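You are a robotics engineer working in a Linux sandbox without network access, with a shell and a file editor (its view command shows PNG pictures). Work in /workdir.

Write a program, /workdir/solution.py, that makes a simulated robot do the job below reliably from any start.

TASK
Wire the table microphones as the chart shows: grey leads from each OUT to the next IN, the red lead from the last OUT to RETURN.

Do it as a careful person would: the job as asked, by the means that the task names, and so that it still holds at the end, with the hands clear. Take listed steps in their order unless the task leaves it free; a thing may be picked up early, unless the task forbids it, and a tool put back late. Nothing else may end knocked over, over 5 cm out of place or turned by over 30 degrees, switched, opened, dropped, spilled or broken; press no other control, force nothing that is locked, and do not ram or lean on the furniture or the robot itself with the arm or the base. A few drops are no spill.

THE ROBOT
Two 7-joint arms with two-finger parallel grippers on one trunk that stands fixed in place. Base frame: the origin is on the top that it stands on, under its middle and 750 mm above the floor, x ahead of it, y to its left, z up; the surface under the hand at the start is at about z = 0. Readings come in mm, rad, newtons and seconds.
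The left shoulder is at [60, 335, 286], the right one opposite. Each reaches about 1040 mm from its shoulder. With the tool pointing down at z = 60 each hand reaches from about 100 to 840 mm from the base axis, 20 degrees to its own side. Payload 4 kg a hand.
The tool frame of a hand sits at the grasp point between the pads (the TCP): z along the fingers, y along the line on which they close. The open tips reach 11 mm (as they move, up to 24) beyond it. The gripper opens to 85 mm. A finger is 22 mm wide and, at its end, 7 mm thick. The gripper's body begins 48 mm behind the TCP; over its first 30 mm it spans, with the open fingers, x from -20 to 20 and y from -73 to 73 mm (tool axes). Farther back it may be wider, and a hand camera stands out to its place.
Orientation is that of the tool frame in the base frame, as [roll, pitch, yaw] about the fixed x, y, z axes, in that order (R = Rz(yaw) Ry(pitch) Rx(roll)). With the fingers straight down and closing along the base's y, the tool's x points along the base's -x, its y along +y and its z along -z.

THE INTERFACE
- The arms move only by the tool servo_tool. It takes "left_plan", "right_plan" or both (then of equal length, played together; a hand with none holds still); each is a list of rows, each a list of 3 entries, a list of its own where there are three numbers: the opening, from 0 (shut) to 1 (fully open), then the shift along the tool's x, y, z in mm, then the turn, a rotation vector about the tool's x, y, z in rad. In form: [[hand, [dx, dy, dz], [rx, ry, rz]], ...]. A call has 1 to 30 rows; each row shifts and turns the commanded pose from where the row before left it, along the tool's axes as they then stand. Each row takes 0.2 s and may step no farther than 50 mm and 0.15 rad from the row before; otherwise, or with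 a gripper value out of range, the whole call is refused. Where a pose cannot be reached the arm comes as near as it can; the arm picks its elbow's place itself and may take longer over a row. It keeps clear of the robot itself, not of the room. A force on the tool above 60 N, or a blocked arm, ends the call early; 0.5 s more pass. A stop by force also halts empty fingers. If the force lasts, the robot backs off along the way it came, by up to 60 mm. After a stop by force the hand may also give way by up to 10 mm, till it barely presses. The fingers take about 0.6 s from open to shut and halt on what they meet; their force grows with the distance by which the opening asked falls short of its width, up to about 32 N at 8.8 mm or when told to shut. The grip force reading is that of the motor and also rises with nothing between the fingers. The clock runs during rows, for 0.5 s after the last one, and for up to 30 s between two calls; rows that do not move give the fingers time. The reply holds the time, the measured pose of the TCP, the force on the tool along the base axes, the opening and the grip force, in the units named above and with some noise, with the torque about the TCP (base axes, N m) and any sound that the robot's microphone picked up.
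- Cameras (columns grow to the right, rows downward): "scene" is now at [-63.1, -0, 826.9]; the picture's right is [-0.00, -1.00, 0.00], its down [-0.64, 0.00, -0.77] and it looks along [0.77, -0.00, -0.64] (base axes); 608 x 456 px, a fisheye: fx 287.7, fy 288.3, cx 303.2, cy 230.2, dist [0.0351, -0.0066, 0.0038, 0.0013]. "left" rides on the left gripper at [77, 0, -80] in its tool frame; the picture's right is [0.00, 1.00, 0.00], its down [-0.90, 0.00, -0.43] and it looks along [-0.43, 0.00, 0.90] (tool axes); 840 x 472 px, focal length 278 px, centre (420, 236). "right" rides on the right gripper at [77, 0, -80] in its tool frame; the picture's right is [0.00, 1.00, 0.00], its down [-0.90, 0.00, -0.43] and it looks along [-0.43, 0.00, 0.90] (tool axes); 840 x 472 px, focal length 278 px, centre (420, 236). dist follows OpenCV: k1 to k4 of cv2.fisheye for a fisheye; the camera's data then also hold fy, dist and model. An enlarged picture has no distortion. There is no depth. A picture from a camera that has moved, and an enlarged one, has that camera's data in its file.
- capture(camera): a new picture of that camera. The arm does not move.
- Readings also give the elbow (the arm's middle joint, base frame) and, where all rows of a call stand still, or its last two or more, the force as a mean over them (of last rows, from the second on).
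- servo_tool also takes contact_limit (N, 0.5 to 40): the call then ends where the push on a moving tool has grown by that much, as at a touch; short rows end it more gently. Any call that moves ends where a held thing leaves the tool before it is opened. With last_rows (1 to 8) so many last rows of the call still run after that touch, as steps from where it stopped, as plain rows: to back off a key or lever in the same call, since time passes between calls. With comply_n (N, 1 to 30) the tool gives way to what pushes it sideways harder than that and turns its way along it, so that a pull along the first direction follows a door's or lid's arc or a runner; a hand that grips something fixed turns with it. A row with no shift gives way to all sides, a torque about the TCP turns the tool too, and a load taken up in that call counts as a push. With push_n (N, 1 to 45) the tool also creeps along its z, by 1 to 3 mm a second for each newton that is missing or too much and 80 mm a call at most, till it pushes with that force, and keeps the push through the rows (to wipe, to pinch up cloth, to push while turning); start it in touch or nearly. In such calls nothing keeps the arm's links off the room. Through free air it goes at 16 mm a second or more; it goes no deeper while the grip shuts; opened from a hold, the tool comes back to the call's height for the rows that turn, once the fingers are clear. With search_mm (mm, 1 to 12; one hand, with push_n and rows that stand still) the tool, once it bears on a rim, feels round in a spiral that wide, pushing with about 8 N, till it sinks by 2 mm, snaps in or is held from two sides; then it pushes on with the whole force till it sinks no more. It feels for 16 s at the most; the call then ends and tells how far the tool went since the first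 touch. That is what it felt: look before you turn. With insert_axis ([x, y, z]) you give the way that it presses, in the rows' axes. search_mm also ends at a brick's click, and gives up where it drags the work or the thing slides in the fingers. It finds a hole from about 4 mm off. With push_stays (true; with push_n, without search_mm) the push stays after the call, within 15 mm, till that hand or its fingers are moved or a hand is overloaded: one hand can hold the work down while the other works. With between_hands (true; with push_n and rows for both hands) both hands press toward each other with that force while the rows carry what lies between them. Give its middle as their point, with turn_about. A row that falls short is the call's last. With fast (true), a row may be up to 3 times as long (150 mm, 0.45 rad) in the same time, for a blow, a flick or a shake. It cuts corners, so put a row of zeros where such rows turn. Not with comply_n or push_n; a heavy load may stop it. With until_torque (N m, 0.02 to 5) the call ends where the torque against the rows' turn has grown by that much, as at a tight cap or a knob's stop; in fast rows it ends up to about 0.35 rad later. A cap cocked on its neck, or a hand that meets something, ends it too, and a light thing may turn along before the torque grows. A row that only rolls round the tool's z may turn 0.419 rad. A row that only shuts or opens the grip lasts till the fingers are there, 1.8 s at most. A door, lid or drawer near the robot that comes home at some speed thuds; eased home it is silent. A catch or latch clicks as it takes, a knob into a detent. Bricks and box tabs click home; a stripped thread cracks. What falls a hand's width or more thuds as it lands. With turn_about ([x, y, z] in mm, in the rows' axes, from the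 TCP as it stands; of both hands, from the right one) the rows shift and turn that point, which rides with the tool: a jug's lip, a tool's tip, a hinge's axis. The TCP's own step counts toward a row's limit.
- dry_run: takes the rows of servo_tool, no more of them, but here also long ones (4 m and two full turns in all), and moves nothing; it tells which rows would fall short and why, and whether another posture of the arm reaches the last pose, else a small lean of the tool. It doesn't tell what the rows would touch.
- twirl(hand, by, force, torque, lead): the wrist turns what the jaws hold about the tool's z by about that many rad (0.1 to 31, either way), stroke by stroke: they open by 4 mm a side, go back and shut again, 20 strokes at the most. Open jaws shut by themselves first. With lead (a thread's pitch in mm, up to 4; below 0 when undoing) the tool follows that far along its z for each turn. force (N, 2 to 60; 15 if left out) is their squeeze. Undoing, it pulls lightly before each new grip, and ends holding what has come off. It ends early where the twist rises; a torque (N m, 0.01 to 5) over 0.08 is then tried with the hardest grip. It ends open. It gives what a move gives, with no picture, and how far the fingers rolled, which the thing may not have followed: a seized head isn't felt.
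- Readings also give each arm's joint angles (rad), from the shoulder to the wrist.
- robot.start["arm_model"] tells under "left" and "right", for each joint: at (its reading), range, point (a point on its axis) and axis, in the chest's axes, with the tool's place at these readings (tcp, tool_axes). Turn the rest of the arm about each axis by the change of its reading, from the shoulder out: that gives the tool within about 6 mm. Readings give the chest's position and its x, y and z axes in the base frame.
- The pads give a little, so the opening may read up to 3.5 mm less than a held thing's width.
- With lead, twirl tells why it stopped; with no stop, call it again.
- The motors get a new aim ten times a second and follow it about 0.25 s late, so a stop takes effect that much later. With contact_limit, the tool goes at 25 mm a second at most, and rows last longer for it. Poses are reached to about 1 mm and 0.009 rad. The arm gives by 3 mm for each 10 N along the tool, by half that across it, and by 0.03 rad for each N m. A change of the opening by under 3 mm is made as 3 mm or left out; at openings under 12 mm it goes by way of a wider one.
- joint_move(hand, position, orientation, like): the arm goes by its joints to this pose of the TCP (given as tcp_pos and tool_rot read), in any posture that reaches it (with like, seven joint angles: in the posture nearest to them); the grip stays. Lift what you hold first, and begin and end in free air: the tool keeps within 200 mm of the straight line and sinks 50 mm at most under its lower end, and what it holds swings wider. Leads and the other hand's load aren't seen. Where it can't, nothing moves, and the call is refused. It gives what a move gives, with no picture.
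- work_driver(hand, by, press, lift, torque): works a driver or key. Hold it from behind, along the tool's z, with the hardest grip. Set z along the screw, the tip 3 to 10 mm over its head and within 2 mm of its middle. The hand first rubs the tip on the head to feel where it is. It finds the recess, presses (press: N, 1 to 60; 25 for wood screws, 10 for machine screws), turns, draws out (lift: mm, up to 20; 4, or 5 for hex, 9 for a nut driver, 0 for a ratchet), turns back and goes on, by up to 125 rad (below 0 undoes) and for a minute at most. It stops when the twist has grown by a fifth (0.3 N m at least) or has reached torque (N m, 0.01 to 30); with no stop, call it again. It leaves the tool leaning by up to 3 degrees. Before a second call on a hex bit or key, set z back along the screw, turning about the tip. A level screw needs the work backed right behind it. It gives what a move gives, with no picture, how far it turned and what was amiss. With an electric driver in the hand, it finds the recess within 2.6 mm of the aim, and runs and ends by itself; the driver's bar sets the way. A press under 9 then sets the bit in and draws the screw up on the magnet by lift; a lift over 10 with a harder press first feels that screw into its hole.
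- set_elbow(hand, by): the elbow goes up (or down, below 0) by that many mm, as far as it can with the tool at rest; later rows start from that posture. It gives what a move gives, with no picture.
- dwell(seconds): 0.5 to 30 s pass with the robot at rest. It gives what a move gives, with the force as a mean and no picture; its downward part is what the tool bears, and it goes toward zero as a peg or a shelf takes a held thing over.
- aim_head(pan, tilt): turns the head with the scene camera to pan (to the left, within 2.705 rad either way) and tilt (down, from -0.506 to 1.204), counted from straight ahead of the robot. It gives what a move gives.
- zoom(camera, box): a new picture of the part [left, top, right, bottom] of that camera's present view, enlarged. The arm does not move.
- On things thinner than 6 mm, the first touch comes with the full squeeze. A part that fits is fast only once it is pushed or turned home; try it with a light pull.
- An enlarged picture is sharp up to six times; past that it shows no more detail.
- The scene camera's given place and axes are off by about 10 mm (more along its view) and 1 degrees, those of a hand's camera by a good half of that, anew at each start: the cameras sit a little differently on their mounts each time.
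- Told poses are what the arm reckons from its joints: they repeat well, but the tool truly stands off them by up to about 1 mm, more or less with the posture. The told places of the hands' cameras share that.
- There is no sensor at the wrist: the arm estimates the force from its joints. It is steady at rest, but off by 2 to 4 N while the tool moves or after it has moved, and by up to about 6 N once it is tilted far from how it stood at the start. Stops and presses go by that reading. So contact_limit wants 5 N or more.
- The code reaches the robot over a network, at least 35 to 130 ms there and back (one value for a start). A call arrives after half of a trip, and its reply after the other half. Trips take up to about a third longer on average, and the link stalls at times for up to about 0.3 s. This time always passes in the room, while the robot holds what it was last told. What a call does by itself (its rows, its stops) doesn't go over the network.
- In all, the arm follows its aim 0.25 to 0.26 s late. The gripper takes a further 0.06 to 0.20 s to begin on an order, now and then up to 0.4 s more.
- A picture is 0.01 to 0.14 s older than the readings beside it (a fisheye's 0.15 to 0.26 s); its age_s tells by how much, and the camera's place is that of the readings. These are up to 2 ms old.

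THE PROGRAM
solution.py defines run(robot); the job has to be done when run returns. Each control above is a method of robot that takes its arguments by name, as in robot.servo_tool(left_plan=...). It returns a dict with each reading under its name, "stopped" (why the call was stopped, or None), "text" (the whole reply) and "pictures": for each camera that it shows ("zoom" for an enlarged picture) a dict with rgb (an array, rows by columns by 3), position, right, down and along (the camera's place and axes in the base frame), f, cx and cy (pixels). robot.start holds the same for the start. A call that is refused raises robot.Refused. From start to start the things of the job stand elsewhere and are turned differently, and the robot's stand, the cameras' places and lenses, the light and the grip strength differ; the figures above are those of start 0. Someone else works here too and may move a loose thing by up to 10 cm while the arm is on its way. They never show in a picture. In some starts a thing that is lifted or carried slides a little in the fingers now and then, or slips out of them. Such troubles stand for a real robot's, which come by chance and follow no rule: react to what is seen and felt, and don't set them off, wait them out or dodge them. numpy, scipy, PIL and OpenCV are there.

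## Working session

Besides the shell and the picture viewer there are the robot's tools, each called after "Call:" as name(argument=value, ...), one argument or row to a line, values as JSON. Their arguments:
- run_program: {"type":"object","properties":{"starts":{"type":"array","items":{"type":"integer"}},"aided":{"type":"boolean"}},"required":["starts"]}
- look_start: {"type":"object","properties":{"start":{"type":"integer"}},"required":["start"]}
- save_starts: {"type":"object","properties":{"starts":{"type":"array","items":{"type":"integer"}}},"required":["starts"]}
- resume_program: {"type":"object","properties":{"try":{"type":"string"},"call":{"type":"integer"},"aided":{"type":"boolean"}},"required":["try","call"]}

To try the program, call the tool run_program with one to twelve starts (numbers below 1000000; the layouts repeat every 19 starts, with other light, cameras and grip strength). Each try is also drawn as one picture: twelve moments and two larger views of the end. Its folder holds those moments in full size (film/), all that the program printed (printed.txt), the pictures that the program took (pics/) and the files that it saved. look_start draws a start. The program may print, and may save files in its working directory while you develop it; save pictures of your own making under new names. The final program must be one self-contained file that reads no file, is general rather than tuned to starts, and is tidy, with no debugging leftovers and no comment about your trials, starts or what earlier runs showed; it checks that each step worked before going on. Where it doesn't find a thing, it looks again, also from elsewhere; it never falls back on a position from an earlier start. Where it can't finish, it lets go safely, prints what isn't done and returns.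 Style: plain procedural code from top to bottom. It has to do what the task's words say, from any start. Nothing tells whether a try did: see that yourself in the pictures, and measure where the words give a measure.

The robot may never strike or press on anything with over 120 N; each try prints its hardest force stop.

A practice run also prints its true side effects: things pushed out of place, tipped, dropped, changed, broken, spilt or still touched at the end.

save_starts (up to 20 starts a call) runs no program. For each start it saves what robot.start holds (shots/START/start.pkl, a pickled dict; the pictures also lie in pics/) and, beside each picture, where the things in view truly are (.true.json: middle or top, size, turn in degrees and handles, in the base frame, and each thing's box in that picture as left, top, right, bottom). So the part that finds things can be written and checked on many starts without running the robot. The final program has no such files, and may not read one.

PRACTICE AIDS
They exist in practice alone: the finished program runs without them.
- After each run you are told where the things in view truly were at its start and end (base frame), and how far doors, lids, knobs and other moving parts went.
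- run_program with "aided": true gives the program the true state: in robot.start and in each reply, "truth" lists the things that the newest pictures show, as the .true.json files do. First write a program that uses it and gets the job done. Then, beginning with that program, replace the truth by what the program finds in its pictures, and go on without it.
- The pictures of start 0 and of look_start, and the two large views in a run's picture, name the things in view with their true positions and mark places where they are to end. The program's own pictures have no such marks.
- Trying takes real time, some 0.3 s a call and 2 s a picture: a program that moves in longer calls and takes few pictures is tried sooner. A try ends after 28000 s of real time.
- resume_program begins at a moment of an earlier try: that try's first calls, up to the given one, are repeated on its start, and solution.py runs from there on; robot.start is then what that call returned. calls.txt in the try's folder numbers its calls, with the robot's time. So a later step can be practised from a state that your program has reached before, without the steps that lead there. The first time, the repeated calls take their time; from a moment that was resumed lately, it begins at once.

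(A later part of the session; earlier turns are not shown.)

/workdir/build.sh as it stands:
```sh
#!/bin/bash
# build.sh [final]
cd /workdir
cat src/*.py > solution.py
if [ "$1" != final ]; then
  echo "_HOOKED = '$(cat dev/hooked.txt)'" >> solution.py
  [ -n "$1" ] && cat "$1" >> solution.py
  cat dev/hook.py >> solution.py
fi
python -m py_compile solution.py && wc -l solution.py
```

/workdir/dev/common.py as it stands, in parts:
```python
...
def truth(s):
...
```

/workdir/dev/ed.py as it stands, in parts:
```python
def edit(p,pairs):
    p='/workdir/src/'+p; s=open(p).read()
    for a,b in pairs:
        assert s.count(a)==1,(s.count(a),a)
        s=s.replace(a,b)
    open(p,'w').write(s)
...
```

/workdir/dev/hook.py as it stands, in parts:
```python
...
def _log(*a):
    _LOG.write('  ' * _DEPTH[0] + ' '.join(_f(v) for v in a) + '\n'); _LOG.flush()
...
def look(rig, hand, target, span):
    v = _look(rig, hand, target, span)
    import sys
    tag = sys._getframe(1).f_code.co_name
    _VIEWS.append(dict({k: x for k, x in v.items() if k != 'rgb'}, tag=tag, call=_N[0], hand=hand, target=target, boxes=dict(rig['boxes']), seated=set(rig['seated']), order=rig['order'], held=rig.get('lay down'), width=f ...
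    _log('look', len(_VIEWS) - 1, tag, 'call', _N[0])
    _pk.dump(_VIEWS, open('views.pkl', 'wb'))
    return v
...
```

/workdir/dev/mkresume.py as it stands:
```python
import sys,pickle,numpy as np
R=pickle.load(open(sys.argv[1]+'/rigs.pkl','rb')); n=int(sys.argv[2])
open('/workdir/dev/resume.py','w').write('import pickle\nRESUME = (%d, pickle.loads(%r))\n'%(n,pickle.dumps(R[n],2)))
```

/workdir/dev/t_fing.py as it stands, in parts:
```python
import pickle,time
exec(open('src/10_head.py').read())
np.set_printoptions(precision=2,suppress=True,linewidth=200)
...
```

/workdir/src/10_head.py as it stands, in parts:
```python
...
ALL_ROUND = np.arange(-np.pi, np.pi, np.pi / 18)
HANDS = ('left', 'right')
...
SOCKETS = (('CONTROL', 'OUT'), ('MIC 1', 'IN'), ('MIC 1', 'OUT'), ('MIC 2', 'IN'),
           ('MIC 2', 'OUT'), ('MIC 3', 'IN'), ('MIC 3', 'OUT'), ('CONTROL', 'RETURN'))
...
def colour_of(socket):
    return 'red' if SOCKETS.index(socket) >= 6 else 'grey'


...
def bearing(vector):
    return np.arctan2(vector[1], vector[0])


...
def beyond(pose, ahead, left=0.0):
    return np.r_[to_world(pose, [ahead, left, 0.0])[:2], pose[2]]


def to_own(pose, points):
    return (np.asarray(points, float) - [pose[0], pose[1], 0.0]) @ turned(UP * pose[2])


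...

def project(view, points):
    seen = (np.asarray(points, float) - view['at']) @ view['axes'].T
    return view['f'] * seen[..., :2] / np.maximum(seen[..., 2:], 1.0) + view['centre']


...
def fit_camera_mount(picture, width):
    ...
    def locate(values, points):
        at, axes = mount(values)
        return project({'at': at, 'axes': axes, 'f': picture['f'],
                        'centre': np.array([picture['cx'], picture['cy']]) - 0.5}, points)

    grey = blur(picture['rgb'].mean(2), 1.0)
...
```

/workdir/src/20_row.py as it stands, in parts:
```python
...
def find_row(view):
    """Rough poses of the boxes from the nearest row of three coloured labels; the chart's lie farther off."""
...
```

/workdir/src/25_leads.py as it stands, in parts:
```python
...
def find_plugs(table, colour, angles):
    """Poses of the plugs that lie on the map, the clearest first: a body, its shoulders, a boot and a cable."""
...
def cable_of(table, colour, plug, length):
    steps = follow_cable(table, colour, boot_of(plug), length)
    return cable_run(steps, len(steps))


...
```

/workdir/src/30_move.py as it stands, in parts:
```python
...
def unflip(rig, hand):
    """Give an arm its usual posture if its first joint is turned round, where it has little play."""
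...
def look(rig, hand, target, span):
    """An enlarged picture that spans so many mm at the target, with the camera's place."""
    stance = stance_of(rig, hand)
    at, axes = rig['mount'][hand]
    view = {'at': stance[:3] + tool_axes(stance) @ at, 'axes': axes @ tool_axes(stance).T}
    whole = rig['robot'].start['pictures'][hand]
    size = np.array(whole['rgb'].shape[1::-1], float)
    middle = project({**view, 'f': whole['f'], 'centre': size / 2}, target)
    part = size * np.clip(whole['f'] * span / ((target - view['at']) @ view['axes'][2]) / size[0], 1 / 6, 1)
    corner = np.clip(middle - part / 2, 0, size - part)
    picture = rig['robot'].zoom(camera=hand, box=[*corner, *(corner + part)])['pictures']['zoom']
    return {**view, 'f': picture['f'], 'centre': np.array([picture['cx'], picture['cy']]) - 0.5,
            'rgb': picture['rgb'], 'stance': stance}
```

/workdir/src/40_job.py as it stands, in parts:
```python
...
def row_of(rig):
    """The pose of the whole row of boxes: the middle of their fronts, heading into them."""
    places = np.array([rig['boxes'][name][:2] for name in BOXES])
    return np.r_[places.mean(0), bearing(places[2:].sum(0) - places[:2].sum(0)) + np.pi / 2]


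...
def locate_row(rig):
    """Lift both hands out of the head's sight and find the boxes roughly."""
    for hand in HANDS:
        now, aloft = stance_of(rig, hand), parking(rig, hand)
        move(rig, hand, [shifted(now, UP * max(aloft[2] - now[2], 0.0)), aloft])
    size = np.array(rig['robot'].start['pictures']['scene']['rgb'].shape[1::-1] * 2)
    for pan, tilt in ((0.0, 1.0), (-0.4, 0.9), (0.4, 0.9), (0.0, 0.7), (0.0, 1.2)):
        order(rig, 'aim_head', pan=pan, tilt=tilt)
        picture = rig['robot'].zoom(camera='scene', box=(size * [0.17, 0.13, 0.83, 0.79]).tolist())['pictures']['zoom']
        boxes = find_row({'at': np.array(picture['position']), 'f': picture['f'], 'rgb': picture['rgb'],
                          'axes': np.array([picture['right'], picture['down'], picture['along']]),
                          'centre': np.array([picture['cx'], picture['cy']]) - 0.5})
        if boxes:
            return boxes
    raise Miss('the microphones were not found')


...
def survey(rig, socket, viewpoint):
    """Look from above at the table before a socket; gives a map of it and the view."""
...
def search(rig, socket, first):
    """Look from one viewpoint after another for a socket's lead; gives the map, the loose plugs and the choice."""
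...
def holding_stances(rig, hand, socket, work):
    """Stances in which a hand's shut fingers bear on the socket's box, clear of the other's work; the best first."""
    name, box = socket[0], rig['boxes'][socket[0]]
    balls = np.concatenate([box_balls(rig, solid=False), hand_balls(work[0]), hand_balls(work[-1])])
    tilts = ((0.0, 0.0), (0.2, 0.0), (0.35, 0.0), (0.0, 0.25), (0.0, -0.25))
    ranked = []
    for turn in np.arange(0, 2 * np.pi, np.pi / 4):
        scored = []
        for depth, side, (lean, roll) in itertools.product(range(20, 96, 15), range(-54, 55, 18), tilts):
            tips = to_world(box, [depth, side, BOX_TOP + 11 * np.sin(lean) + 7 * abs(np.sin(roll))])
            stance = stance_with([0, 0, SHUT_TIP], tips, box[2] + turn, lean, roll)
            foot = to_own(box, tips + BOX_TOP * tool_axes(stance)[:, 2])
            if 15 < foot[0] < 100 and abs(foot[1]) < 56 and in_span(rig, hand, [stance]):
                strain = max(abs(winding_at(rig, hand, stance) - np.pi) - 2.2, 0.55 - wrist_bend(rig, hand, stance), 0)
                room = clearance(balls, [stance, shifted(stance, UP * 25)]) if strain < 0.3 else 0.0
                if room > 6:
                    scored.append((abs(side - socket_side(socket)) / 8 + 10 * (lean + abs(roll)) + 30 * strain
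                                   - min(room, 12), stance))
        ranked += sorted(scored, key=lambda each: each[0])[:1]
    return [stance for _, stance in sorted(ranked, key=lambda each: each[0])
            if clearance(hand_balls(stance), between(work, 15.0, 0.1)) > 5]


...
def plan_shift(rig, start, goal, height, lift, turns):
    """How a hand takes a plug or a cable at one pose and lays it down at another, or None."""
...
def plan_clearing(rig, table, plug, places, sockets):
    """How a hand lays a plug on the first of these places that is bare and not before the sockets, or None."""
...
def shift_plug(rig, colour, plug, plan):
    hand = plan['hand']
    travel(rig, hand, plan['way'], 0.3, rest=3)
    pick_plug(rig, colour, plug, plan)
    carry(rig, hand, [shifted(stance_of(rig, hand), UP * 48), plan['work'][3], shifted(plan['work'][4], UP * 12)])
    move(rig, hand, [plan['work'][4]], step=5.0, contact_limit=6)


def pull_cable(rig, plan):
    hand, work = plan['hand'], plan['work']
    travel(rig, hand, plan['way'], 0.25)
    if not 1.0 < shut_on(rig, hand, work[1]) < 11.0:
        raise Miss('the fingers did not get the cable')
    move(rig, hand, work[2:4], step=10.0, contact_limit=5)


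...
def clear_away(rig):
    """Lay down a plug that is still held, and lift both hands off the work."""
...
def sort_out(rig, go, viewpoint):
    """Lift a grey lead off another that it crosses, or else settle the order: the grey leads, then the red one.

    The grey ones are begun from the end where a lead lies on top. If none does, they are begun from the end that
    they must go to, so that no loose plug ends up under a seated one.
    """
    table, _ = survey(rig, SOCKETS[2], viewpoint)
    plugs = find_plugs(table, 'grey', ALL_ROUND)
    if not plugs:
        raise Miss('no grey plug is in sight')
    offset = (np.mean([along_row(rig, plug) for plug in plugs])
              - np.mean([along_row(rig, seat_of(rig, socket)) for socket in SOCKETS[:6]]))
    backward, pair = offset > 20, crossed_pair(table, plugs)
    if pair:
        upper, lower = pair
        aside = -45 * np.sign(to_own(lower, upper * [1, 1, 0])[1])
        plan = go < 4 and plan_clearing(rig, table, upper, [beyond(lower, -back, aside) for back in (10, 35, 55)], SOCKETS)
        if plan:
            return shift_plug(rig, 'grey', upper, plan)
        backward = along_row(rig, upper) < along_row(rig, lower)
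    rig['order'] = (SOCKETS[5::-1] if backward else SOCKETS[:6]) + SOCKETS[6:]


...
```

```bash
cd /workdir && python dev/mkresume.py runs/033_start72 185 && ./build.sh dev/resume.py
```

```text
1444 solution.py
```

Call:
resume_program(
  try="033_start72",
  call=185,
)

```text
start 72: the program ran to its end; ended at 532 s after 115 calls; force stops 0; side effects: none; picture: runs/034_start72/film.png
truly, at the start (base frame, mm): short grey lead middle [272.0, 95.0, 3.0]; grey plug middle [346.0, 127.0, 7.0], turned -86.0 degrees; grey plug middle [353.0, 37.0, 7.0], turned -88.0 degrees; short grey lead middle [188.0, 3.0, 3.0]; grey plug middle [274.0, 31.0, 7.0], turned -102.0 degrees; grey plug middle [252.0, -60.0, 7.0], turned -104.0 degrees; short grey lead middle [232.0, -207.0, 5.0]; grey plug middle [305.0, -178.0, 7.0], turned -103.0 degrees; grey plug middle [311.0, -255.0, 7.0], turned -94.0 degrees; long red lead middle [234.0, -93.0, 3.0]; red plug middle [346.0, 224.0, 7.0], turned -88.0 degrees; red plug middle [360.0, -406.0, 7.0], turned -91.0 degrees; control unit middle [471.0, 204.0, 39.0], turned -99.0 degrees; yellow table microphone middle [493.0, 32.0, 126.0], turned -91.0 degrees; green table microphone middle [478.0, -146.0, 126.0], turned -96.0 degrees; black knob middle [410.0, 375.0, 13.0], turned 90.0 degrees
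truly, at the end (base frame, mm): short grey lead middle [320.0, 141.0, 20.0]; grey plug middle [389.0, 177.0, 30.0], turned -99.0 degrees; grey plug middle [400.0, 67.0, 30.0], turned -92.0 degrees; short grey lead middle [321.0, -45.0, 15.0]; grey plug middle [398.0, 1.0, 30.0], turned -92.0 degrees; grey plug middle [395.0, -106.0, 30.0], turned -95.0 degrees; short grey lead middle [314.0, -229.0, 21.0]; grey plug middle [390.0, -171.0, 30.0], turned -94.0 degrees; grey plug middle [389.0, -286.0, 30.0], turned -86.0 degrees; long red lead middle [287.0, -68.0, 8.0]; red plug middle [402.0, 256.0, 30.0], turned -99.0 degrees; red plug middle [395.0, -351.0, 30.0], turned -85.0 degrees; blue table microphone middle [486.0, -311.0, 126.0], turned -85.0 degrees; control unit middle [471.0, 204.0, 39.0], turned -99.0 degrees; grooved post middle [430.0, 515.0, 114.0], turned 90.0 degrees; green table microphone middle [486.0, -145.0, 126.0], turned -94.0 degrees
All eight plugs are in.
real 181 cpu 20
```

```bash
cd /workdir && grep -n "serve\|route right\|MISS\| R " runs/034_start72/log.txt | head -24 | cut -c1-220
```

```text
3:> serve (MIC 3,IN) 1 0
4:  > route right ([430 -260 440 1.2 0 0])
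7:  #190 R 9 [430.5 -260.1 440.7] F [-1 -1 1] w [0] el [124 -311 701] q [0.38 -2.08]  
36:    > route right [341.4 -322.6 78.98 0.08 0.1 0 ..]
39:    > route right [343.3 -322.5 78 0.08 0 0 ..]
45:    > route right ([480.7 -271.3 115.3 5.58 0 -0.25],[480.7 -271.3 90.31 5.58 0 -0.25]) ([428.9 261.8 438.8 1.11 -0 -0],[338.6 -277.9 100 0.1 0.25 0],[338.6 -322.9 80.01 0.08 0.25 0])
46:    > route right ([438.3 -356.8 115.3 3.22 0 -0.25],[438.3 -356.8 90.31 3.22 0 -0.25]) ([428.9 261.8 438.8 1.11 -0 -0],[338.6 -277.9 100 0.1 0.25 0],[338.6 -322.9 80.01 0.08 0.25 0])
56:  #203 R 17 [438.3 -356.4 115] F [-2 0 0] w [0] el [251 -383 657] q [-0.24 0.61]  
58:    #204 R 10 contact_limit=6 [438.6 -356.9 89.6] F [-3 -2 1] w [0] el [269 -390 646] q [-0.25 0.64] stopped in row 10 (right hand): LIMIT 
59:    #205 R 5 push_n=36 push_stays=True [438.6 -356.5 89.3] F [-10 -7 37] w [0] el [269 -389 646] q [-0.25 0.64]  
84:  #219 R 3 [437.8 -352.4 106] F [-2 -0 0] w [0] el [256 -382 655] q [-0.23 0.61]  
86:> serve (MIC 3,OUT) 1 0
87:  > route right ([430 -260 440 3.95 0 0])
92:  > route right ([430 -260 440 3.95 0 0])
93:  #222 R 25 [431.3 -261.9 439.9] F [-1 -0 0] w [0] el [125 -311 701] q [0.37 -2.08]  
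126:    > route right [344.1 -322.1 78.98 0.08 0.1 0 ..]
134:  #234 R 12 [344.3 -321.2 78.2] F [-2 -1 1] w [85.2] el [204 -305 681] q [0.21 -2.69]  
147:  #240 R 5 [350.6 -405.6 89.2] F [-2 -1 -0] w [25.6] el [202 -344 682] q [-0.06 -2.49]  
154:    #242 R 2 [352.4 -405.8 46] F [-2 -2 0] w [25.6] el [249 -377 659] q [-0.22 -2.33]  
155:    #243 R 5 contact_limit=8 [351.1 -405.2 28.8] F [-2 -1 -1] w [25.6] el [268 -392 646] q [-0.26 -2.31]  
156:    #244 R 2 [352 -405 29.3] F [-2 -1 -0] w [25.6] el [268 -390 646] q [-0.26 -2.31]  
157:    #245 R 2 [351.2 -405.2 28.6] F [-2 -2 -0] w [25.6] el [269 -392 646] q [-0.26 -2.31]  
158:    #246 R 2 [352.5 -405.2 28.5] F [-2 -2 -0] w [25.6] el [268 -395 646] q [-0.28 -2.31]  
159:    #247 R 2 [352 -405.4 28.8] F [-3 -2 0] w [25.6] el [268 -393 646] q [-0.27 -2.31]  
```

```bash
cd /workdir && for d in runs/02[6-9]* runs/03*; do sed 's/.* - //' $d/printed.txt | grep -v "^real\|^All eight" | sort | uniq -c | sed "s|^|${d#runs/} |"; done
```

```text
026_start20       1 the fingers did not get the cable
026_start23       3 the plug did not snap in
026_start27       2 the lead lies where no hand can take it
026_start28       2 the plug did not snap in
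026_start35       1 Not plugged in: MIC 2 IN, MIC 2 OUT, MIC 3 IN, MIC 3 OUT, CONTROL RETURN
026_start35      11 the plug did not snap in
027_start35       1 4.5935707488554165 False
028_start35       3 the fingers met something on the way down
028_start35       1 the plug is not where it was
029_start30       1 a plug has come out of its socket
029_start30       1 the plug did not snap in
029_start36       1 the plug did not snap in
029_start54       1 Not plugged in: MIC 2 IN, MIC 2 OUT, MIC 3 IN, MIC 3 OUT, CONTROL RETURN
029_start54       2 the fingers met something on the way down
029_start54      12 the plug is not where it was
031_start40       1 another lead lies over the plug
031_start40      12 the holding hand did not meet the top of the box
033_start59       1 the holding hand did not meet the top of the box
033_start59       1 the plug slipped out of the fingers
033_start67       1 the holding hand did not meet the top of the box
033_start67       2 the sockets of CONTROL are not where they were
033_start68       1 the plug did not snap in
033_start72       1 Not plugged in: MIC 3 OUT, CONTROL RETURN
033_start72       1 the left hand did not get through
033_start72      23 the right hand did not get through
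033_start74       1 the plug did not snap in
```

```bash
cd /workdir && cat > /tmp/mv.py <<'E'
exec(open('/workdir/dev/common.py').read())
import re,os
for d in sorted(glob.glob('runs/029*')+glob.glob('runs/03[013]*')):
    s=int(d.split('start')[1]); B,P=truth(s)
    L=open(d+'/log.txt').read().split('\n')
    worst={}
    for i,l in enumerate(L):
        m=re.search(r'> fit_box (CONTROL|MIC \d)',l)
        if m and 'None' not in L[i+1] and m.group(1) in B:
            p=np.array(re.search(r'\[([^\]]*)',L[i+1]).group(1).split(),float)
            worst[m.group(1)]=max(worst.get(m.group(1),0),round(np.linalg.norm(p[:2]-B[m.group(1)][:2])))
    picks=[np.array(re.search(r'\[([^\]]*)',l).group(1).split(),float) for l in L if '< pick_plug ([' in l]
    print(d[5:],list(worst.values()),[round(min(np.linalg.norm(p[:2]-q[:2]) for _,q in P)) for p in picks])
E
python /tmp/mv.py
```

```text
029_start19 [3, 3, 2] [1, 11, 1, 22, 1, 7, 2, 34, 3]
029_start21 [3, 2, 2, 5] [1, 17, 1, 58, 1, 10, 53, 1]
029_start25 [3, 4, 3] [2, 15, 2, 47, 2, 1, 1, 0]
029_start29 [3, 4, 2] [1, 5, 2, 6, 1, 0, 74, 50, 1]
029_start30 [3, 13, 3, 3] [1, 6, 1, 82, 26, 27, 1, 17, 1, 55]
029_start34 [2, 2, 9, 4] [2, 34, 2, 27, 4, 13, 0, 1]
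029_start36 [5, 9, 7, 8] [1, 9, 0, 5, 5, 0, 7, 1, 79, 2]
029_start54 [4, 3, 3] [1, 2, 2, 2, 23]
030_start35 [1, 2, 2] [1, 2, 10, 40, 20, 31, 3, 1, 4, 1, 128, 4]
030_start54 [3, 4, 3] [1, 2, 43, 53, 28, 44, 1, 5, 1, 108, 5]
030_start73 [4, 4, 5] [1, 4, 10, 41, 17, 27, 6, 2, 6, 2, 131, 6]
030_start92 [2, 2, 2] [3, 3, 13, 42, 18, 31, 5, 1, 5, 1, 107, 4]
031_start38 [2, 2, 2] [1, 12, 0, 19, 1, 9, 1, 35, 2]
031_start39 [5, 5, 6] [2, 16, 3, 2, 1, 15, 46, 1]
031_start40 [3, 4, 2, 4] [1, 17, 1, 62, 1, 9, 55, 0]
031_start41 [4, 3, 3] [1, 5, 1, 3, 2, 27, 2, 94, 1]
031_start42 [4, 3, 18] [2, 63, 35, 1, 14, 1, 4, 46, 42, 3]
031_start43 [9, 5, 17] [0, 2, 1, 14, 2, 41, 2, 8, 1]
031_start44 [3, 2, 3] [2, 18, 1, 48, 1, 1, 2, 1]
031_start45 [3, 3, 3] [0, 16, 1, 5, 1, 12, 3, 131, 1]
031_start46 [4, 3, 3] [1, 1, 1, 1, 0, 6, 1, 42, 1]
031_start47 [4, 3, 2] [1, 6, 1, 8, 2, 4, 2, 1]
031_start48 [4, 5, 4] [2, 5, 3, 12, 2, 1, 42, 57, 1]
031_start49 [3, 4, 3, 3] [1, 5, 0, 13, 1, 18, 1, 56]
033_start50 [1, 1, 1] [2, 10, 1, 11, 1, 8, 1, 1]
033_start51 [2, 2, 1] [1, 14, 1, 17, 1, 16, 0, 102]
033_start52 [3, 2, 3] [1, 4, 1, 15, 1, 5, 1, 21, 3]
033_start53 [3, 10, 3, 1] [0, 35, 0, 27, 6, 11, 1, 1]
033_start55 [4, 4, 3, 4] [1, 10, 2, 5, 2, 8, 0, 79, 0]
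033_start56 [6, 6, 5] [1, 14, 2, 36, 13, 10, 1, 4]
033_start59 [4, 1, 3, 5] [1, 16, 1, 59, 2, 2, 9, 57, 0]
033_start67 [4, 2, 2] [1, 5, 3, 7, 2, 1, 38, 108, 19, 54]
033_start68 [4, 6, 4, 3] [2, 6, 6, 2, 16, 2, 19, 1, 55]
033_start72 [5, 7, 3, 4] [3, 35, 3, 26, 5, 11]
033_start74 [6, 5, 4, 29] [2, 2, 33, 2, 5, 0, 8, 1, 97, 2]
033_start78 [4, 4, 4, 4] [1, 18, 3, 61, 2, 10, 57, 1]
```

```bash
cd /workdir && grep -n " pop\|thud\|click\|crack" runs/02[2-9]*/log.txt runs/03*/log.txt | cut -c1-210 | head -20
```

```text
runs/023_start10/log.txt:626:    #263 L 7 [149.7 107.9 28.4] F [-2 -1 2] w [2.3] el [156 134 646] q7 0.054  pop
runs/023_start16/log.txt:1454:  #797 L 4 [473.1 96.6 83.3] F [-0 -1 0] w [27.5] el [459 428 378] q7 0.895  pop
runs/029_start30/log.txt:753:    #283 L 7 contact_limit=5 [307 75.6 30] F [-0 1 -1] w [2.4] el [286 225 625] q [0.46 2.16] stopped in row 3 (left hand): LIMIT pop
```

```bash
cd /workdir && cat > dev/lint.py <<'E'
import ast,re,glob,collections
s=''.join(open(f).read() for f in sorted(glob.glob('/workdir/src/*.py')))
t=ast.parse(s)
loads=collections.Counter(n.id for n in ast.walk(t) if isinstance(n,ast.Name) and isinstance(n.ctx,ast.Load))
for n in t.body:
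    names=[n.name] if isinstance(n,(ast.FunctionDef,ast.ClassDef)) else [x.id for g in getattr(n,'targets',[]) for x in ast.walk(g) if isinstance(x,ast.Name)]
    for k in names:
        if not loads[k] and k!='run': print('unused',k)
    if isinstance(n,ast.FunctionDef):
        l={x.id for x in ast.walk(n) if isinstance(x,ast.Name) and isinstance(x.ctx,ast.Load)}
        st={x.id for x in ast.walk(n) if isinstance(x,ast.Name) and isinstance(x.ctx,ast.Store)}|{a.arg for a in n.args.args}
        for k in st-l-{'_'}: print('unused local',n.name,k)
keys=collections.Counter(re.findall(r"'([a-z ]+)'",s))
print('single keys',[k for k,c in keys.items() if c==1 and len(k)<12])
for i,l in enumerate(s.split('\n')):
    if len(l)>120: print('long',i+1,len(l))
print(len(s.split('\n')),'lines')
E
python dev/lint.py
```

```text
unused local reachable plan
unused local holding_stances name
single keys ['xyz', 'stopped', 'point', 'stance', 'position', 'down', 'along', 'snap', 'heard', ' ']
long 1277 123
1360 lines
```

```bash
cd /workdir && cat > /tmp/e.py <<'E'
exec(open('dev/ed.py').read())
edit('40_job.py',[
("    name, box = socket[0], rig['boxes'][socket[0]]\n    balls = np.concatenate","    box = rig['boxes'][socket[0]]\n    balls = np.concatenate"),
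("""        plan = go < 4 and plan_clearing(rig, table, upper, [beyond(lower, -back, aside) for back in (10, 35, 55)], SOCKETS)
""","""        places = [beyond(lower, -back, aside) for back in (10, 35, 55)]
        plan = go < 4 and plan_clearing(rig, table, upper, places, SOCKETS)
"""),
])
edit('30_move.py',[("""    return {**view, 'f': picture['f'], 'centre': np.array([picture['cx'], picture['cy']]) - 0.5,
            'rgb': picture['rgb'], 'stance': stance}""","""    return {**view, **lens_of(picture), 'rgb': picture['rgb']}""")])
edit('10_head.py',[("""def project(view, points):""","""def lens_of(picture):
    return {'f': picture['f'], 'centre': np.array([picture['cx'], picture['cy']]) - 0.5}


def project(view, points):"""),
("""        return project({'at': at, 'axes': axes, 'f': picture['f'],
                        'centre': np.array([picture['cx'], picture['cy']]) - 0.5}, points)
""","""        return project({'at': at, 'axes': axes, **lens_of(picture)}, points)
""")])
edit('40_job.py',[("""        boxes = find_row({'at': np.array(picture['position']), 'f': picture['f'], 'rgb': picture['rgb'],
                          'axes': np.array([picture['right'], picture['down'], picture['along']]),
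                          'centre': np.array([picture['cx'], picture['cy']]) - 0.5})
""","""        axes = np.array([picture['right'], picture['down'], picture['along']])
        boxes = find_row({'at': np.array(picture['position']), 'axes': axes, **lens_of(picture), 'rgb': picture['rgb']})
""")])
E
python /tmp/e.py; sed -i "s/tag=tag, call=_N\[0\], hand=hand/stance=stance_of(rig, hand), tag=tag, call=_N[0], hand=hand/" dev/hook.py
cat > dev/scramble.py <<'E'

_wire = wire
def wire(rig):
    rng = np.random.default_rng(int(rig['robot'].start['pictures']['scene']['rgb'].astype(int).sum()) % 2**31)
    done = 0
    for k in range(8):
        if done == 4: break
        try:
            clear_away(rig)
            for hand in HANDS: unflip(rig, hand)
            socket = SOCKETS[rng.integers(8)]
            table, view = survey(rig, socket, 0)
            colour = colour_of(socket)
            plugs = find_plugs(table, colour, ALL_ROUND)
            if not plugs: continue
            plug = plugs[rng.integers(len(plugs))]
            by_cable = colour == 'grey' and rng.random() < 0.5
            if by_cable:
                run = cable_of(table, colour, plug, 150); i = 42
                plug = np.r_[run[i, :2], bearing(run[i - 3] - run[i + 3])]
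            for _ in range(12):
                goal = plug + [*rng.uniform(-75, 75, 2), rng.uniform(-.45, .45)]
                if not -300 < to_own(row_of(rig), goal * [1, 1, 0])[0] < (-150 if by_cable else -55) or np.hypot(*goal[:2]) < 150: continue
                plan = plan_shift(rig, plug, goal, 0.3, 5.0, (0.0, np.pi)) if by_cable else plan_shift(rig, plug, goal, 1.8, 48.0, (0.0,))
                if plan:
                    pull_cable(rig, plan) if by_cable else shift_plug(rig, colour, plug, plan)
                    done += 1
                    break
        except (Miss, rig['robot'].Refused) as miss:
            pass
    clear_away(rig)
    rig['snagged'] = False
    _log('SCRAMBLED', done)
    _wire(rig)
E
python dev/lint.py; ./build.sh dev/scramble.py
```

```text
unused local reachable plan
single keys ['cx', 'cy', 'xyz', 'stopped', 'point', 'down', 'along', 'position', 'snap', 'heard', ' ']
1362 lines
1478 solution.py
```

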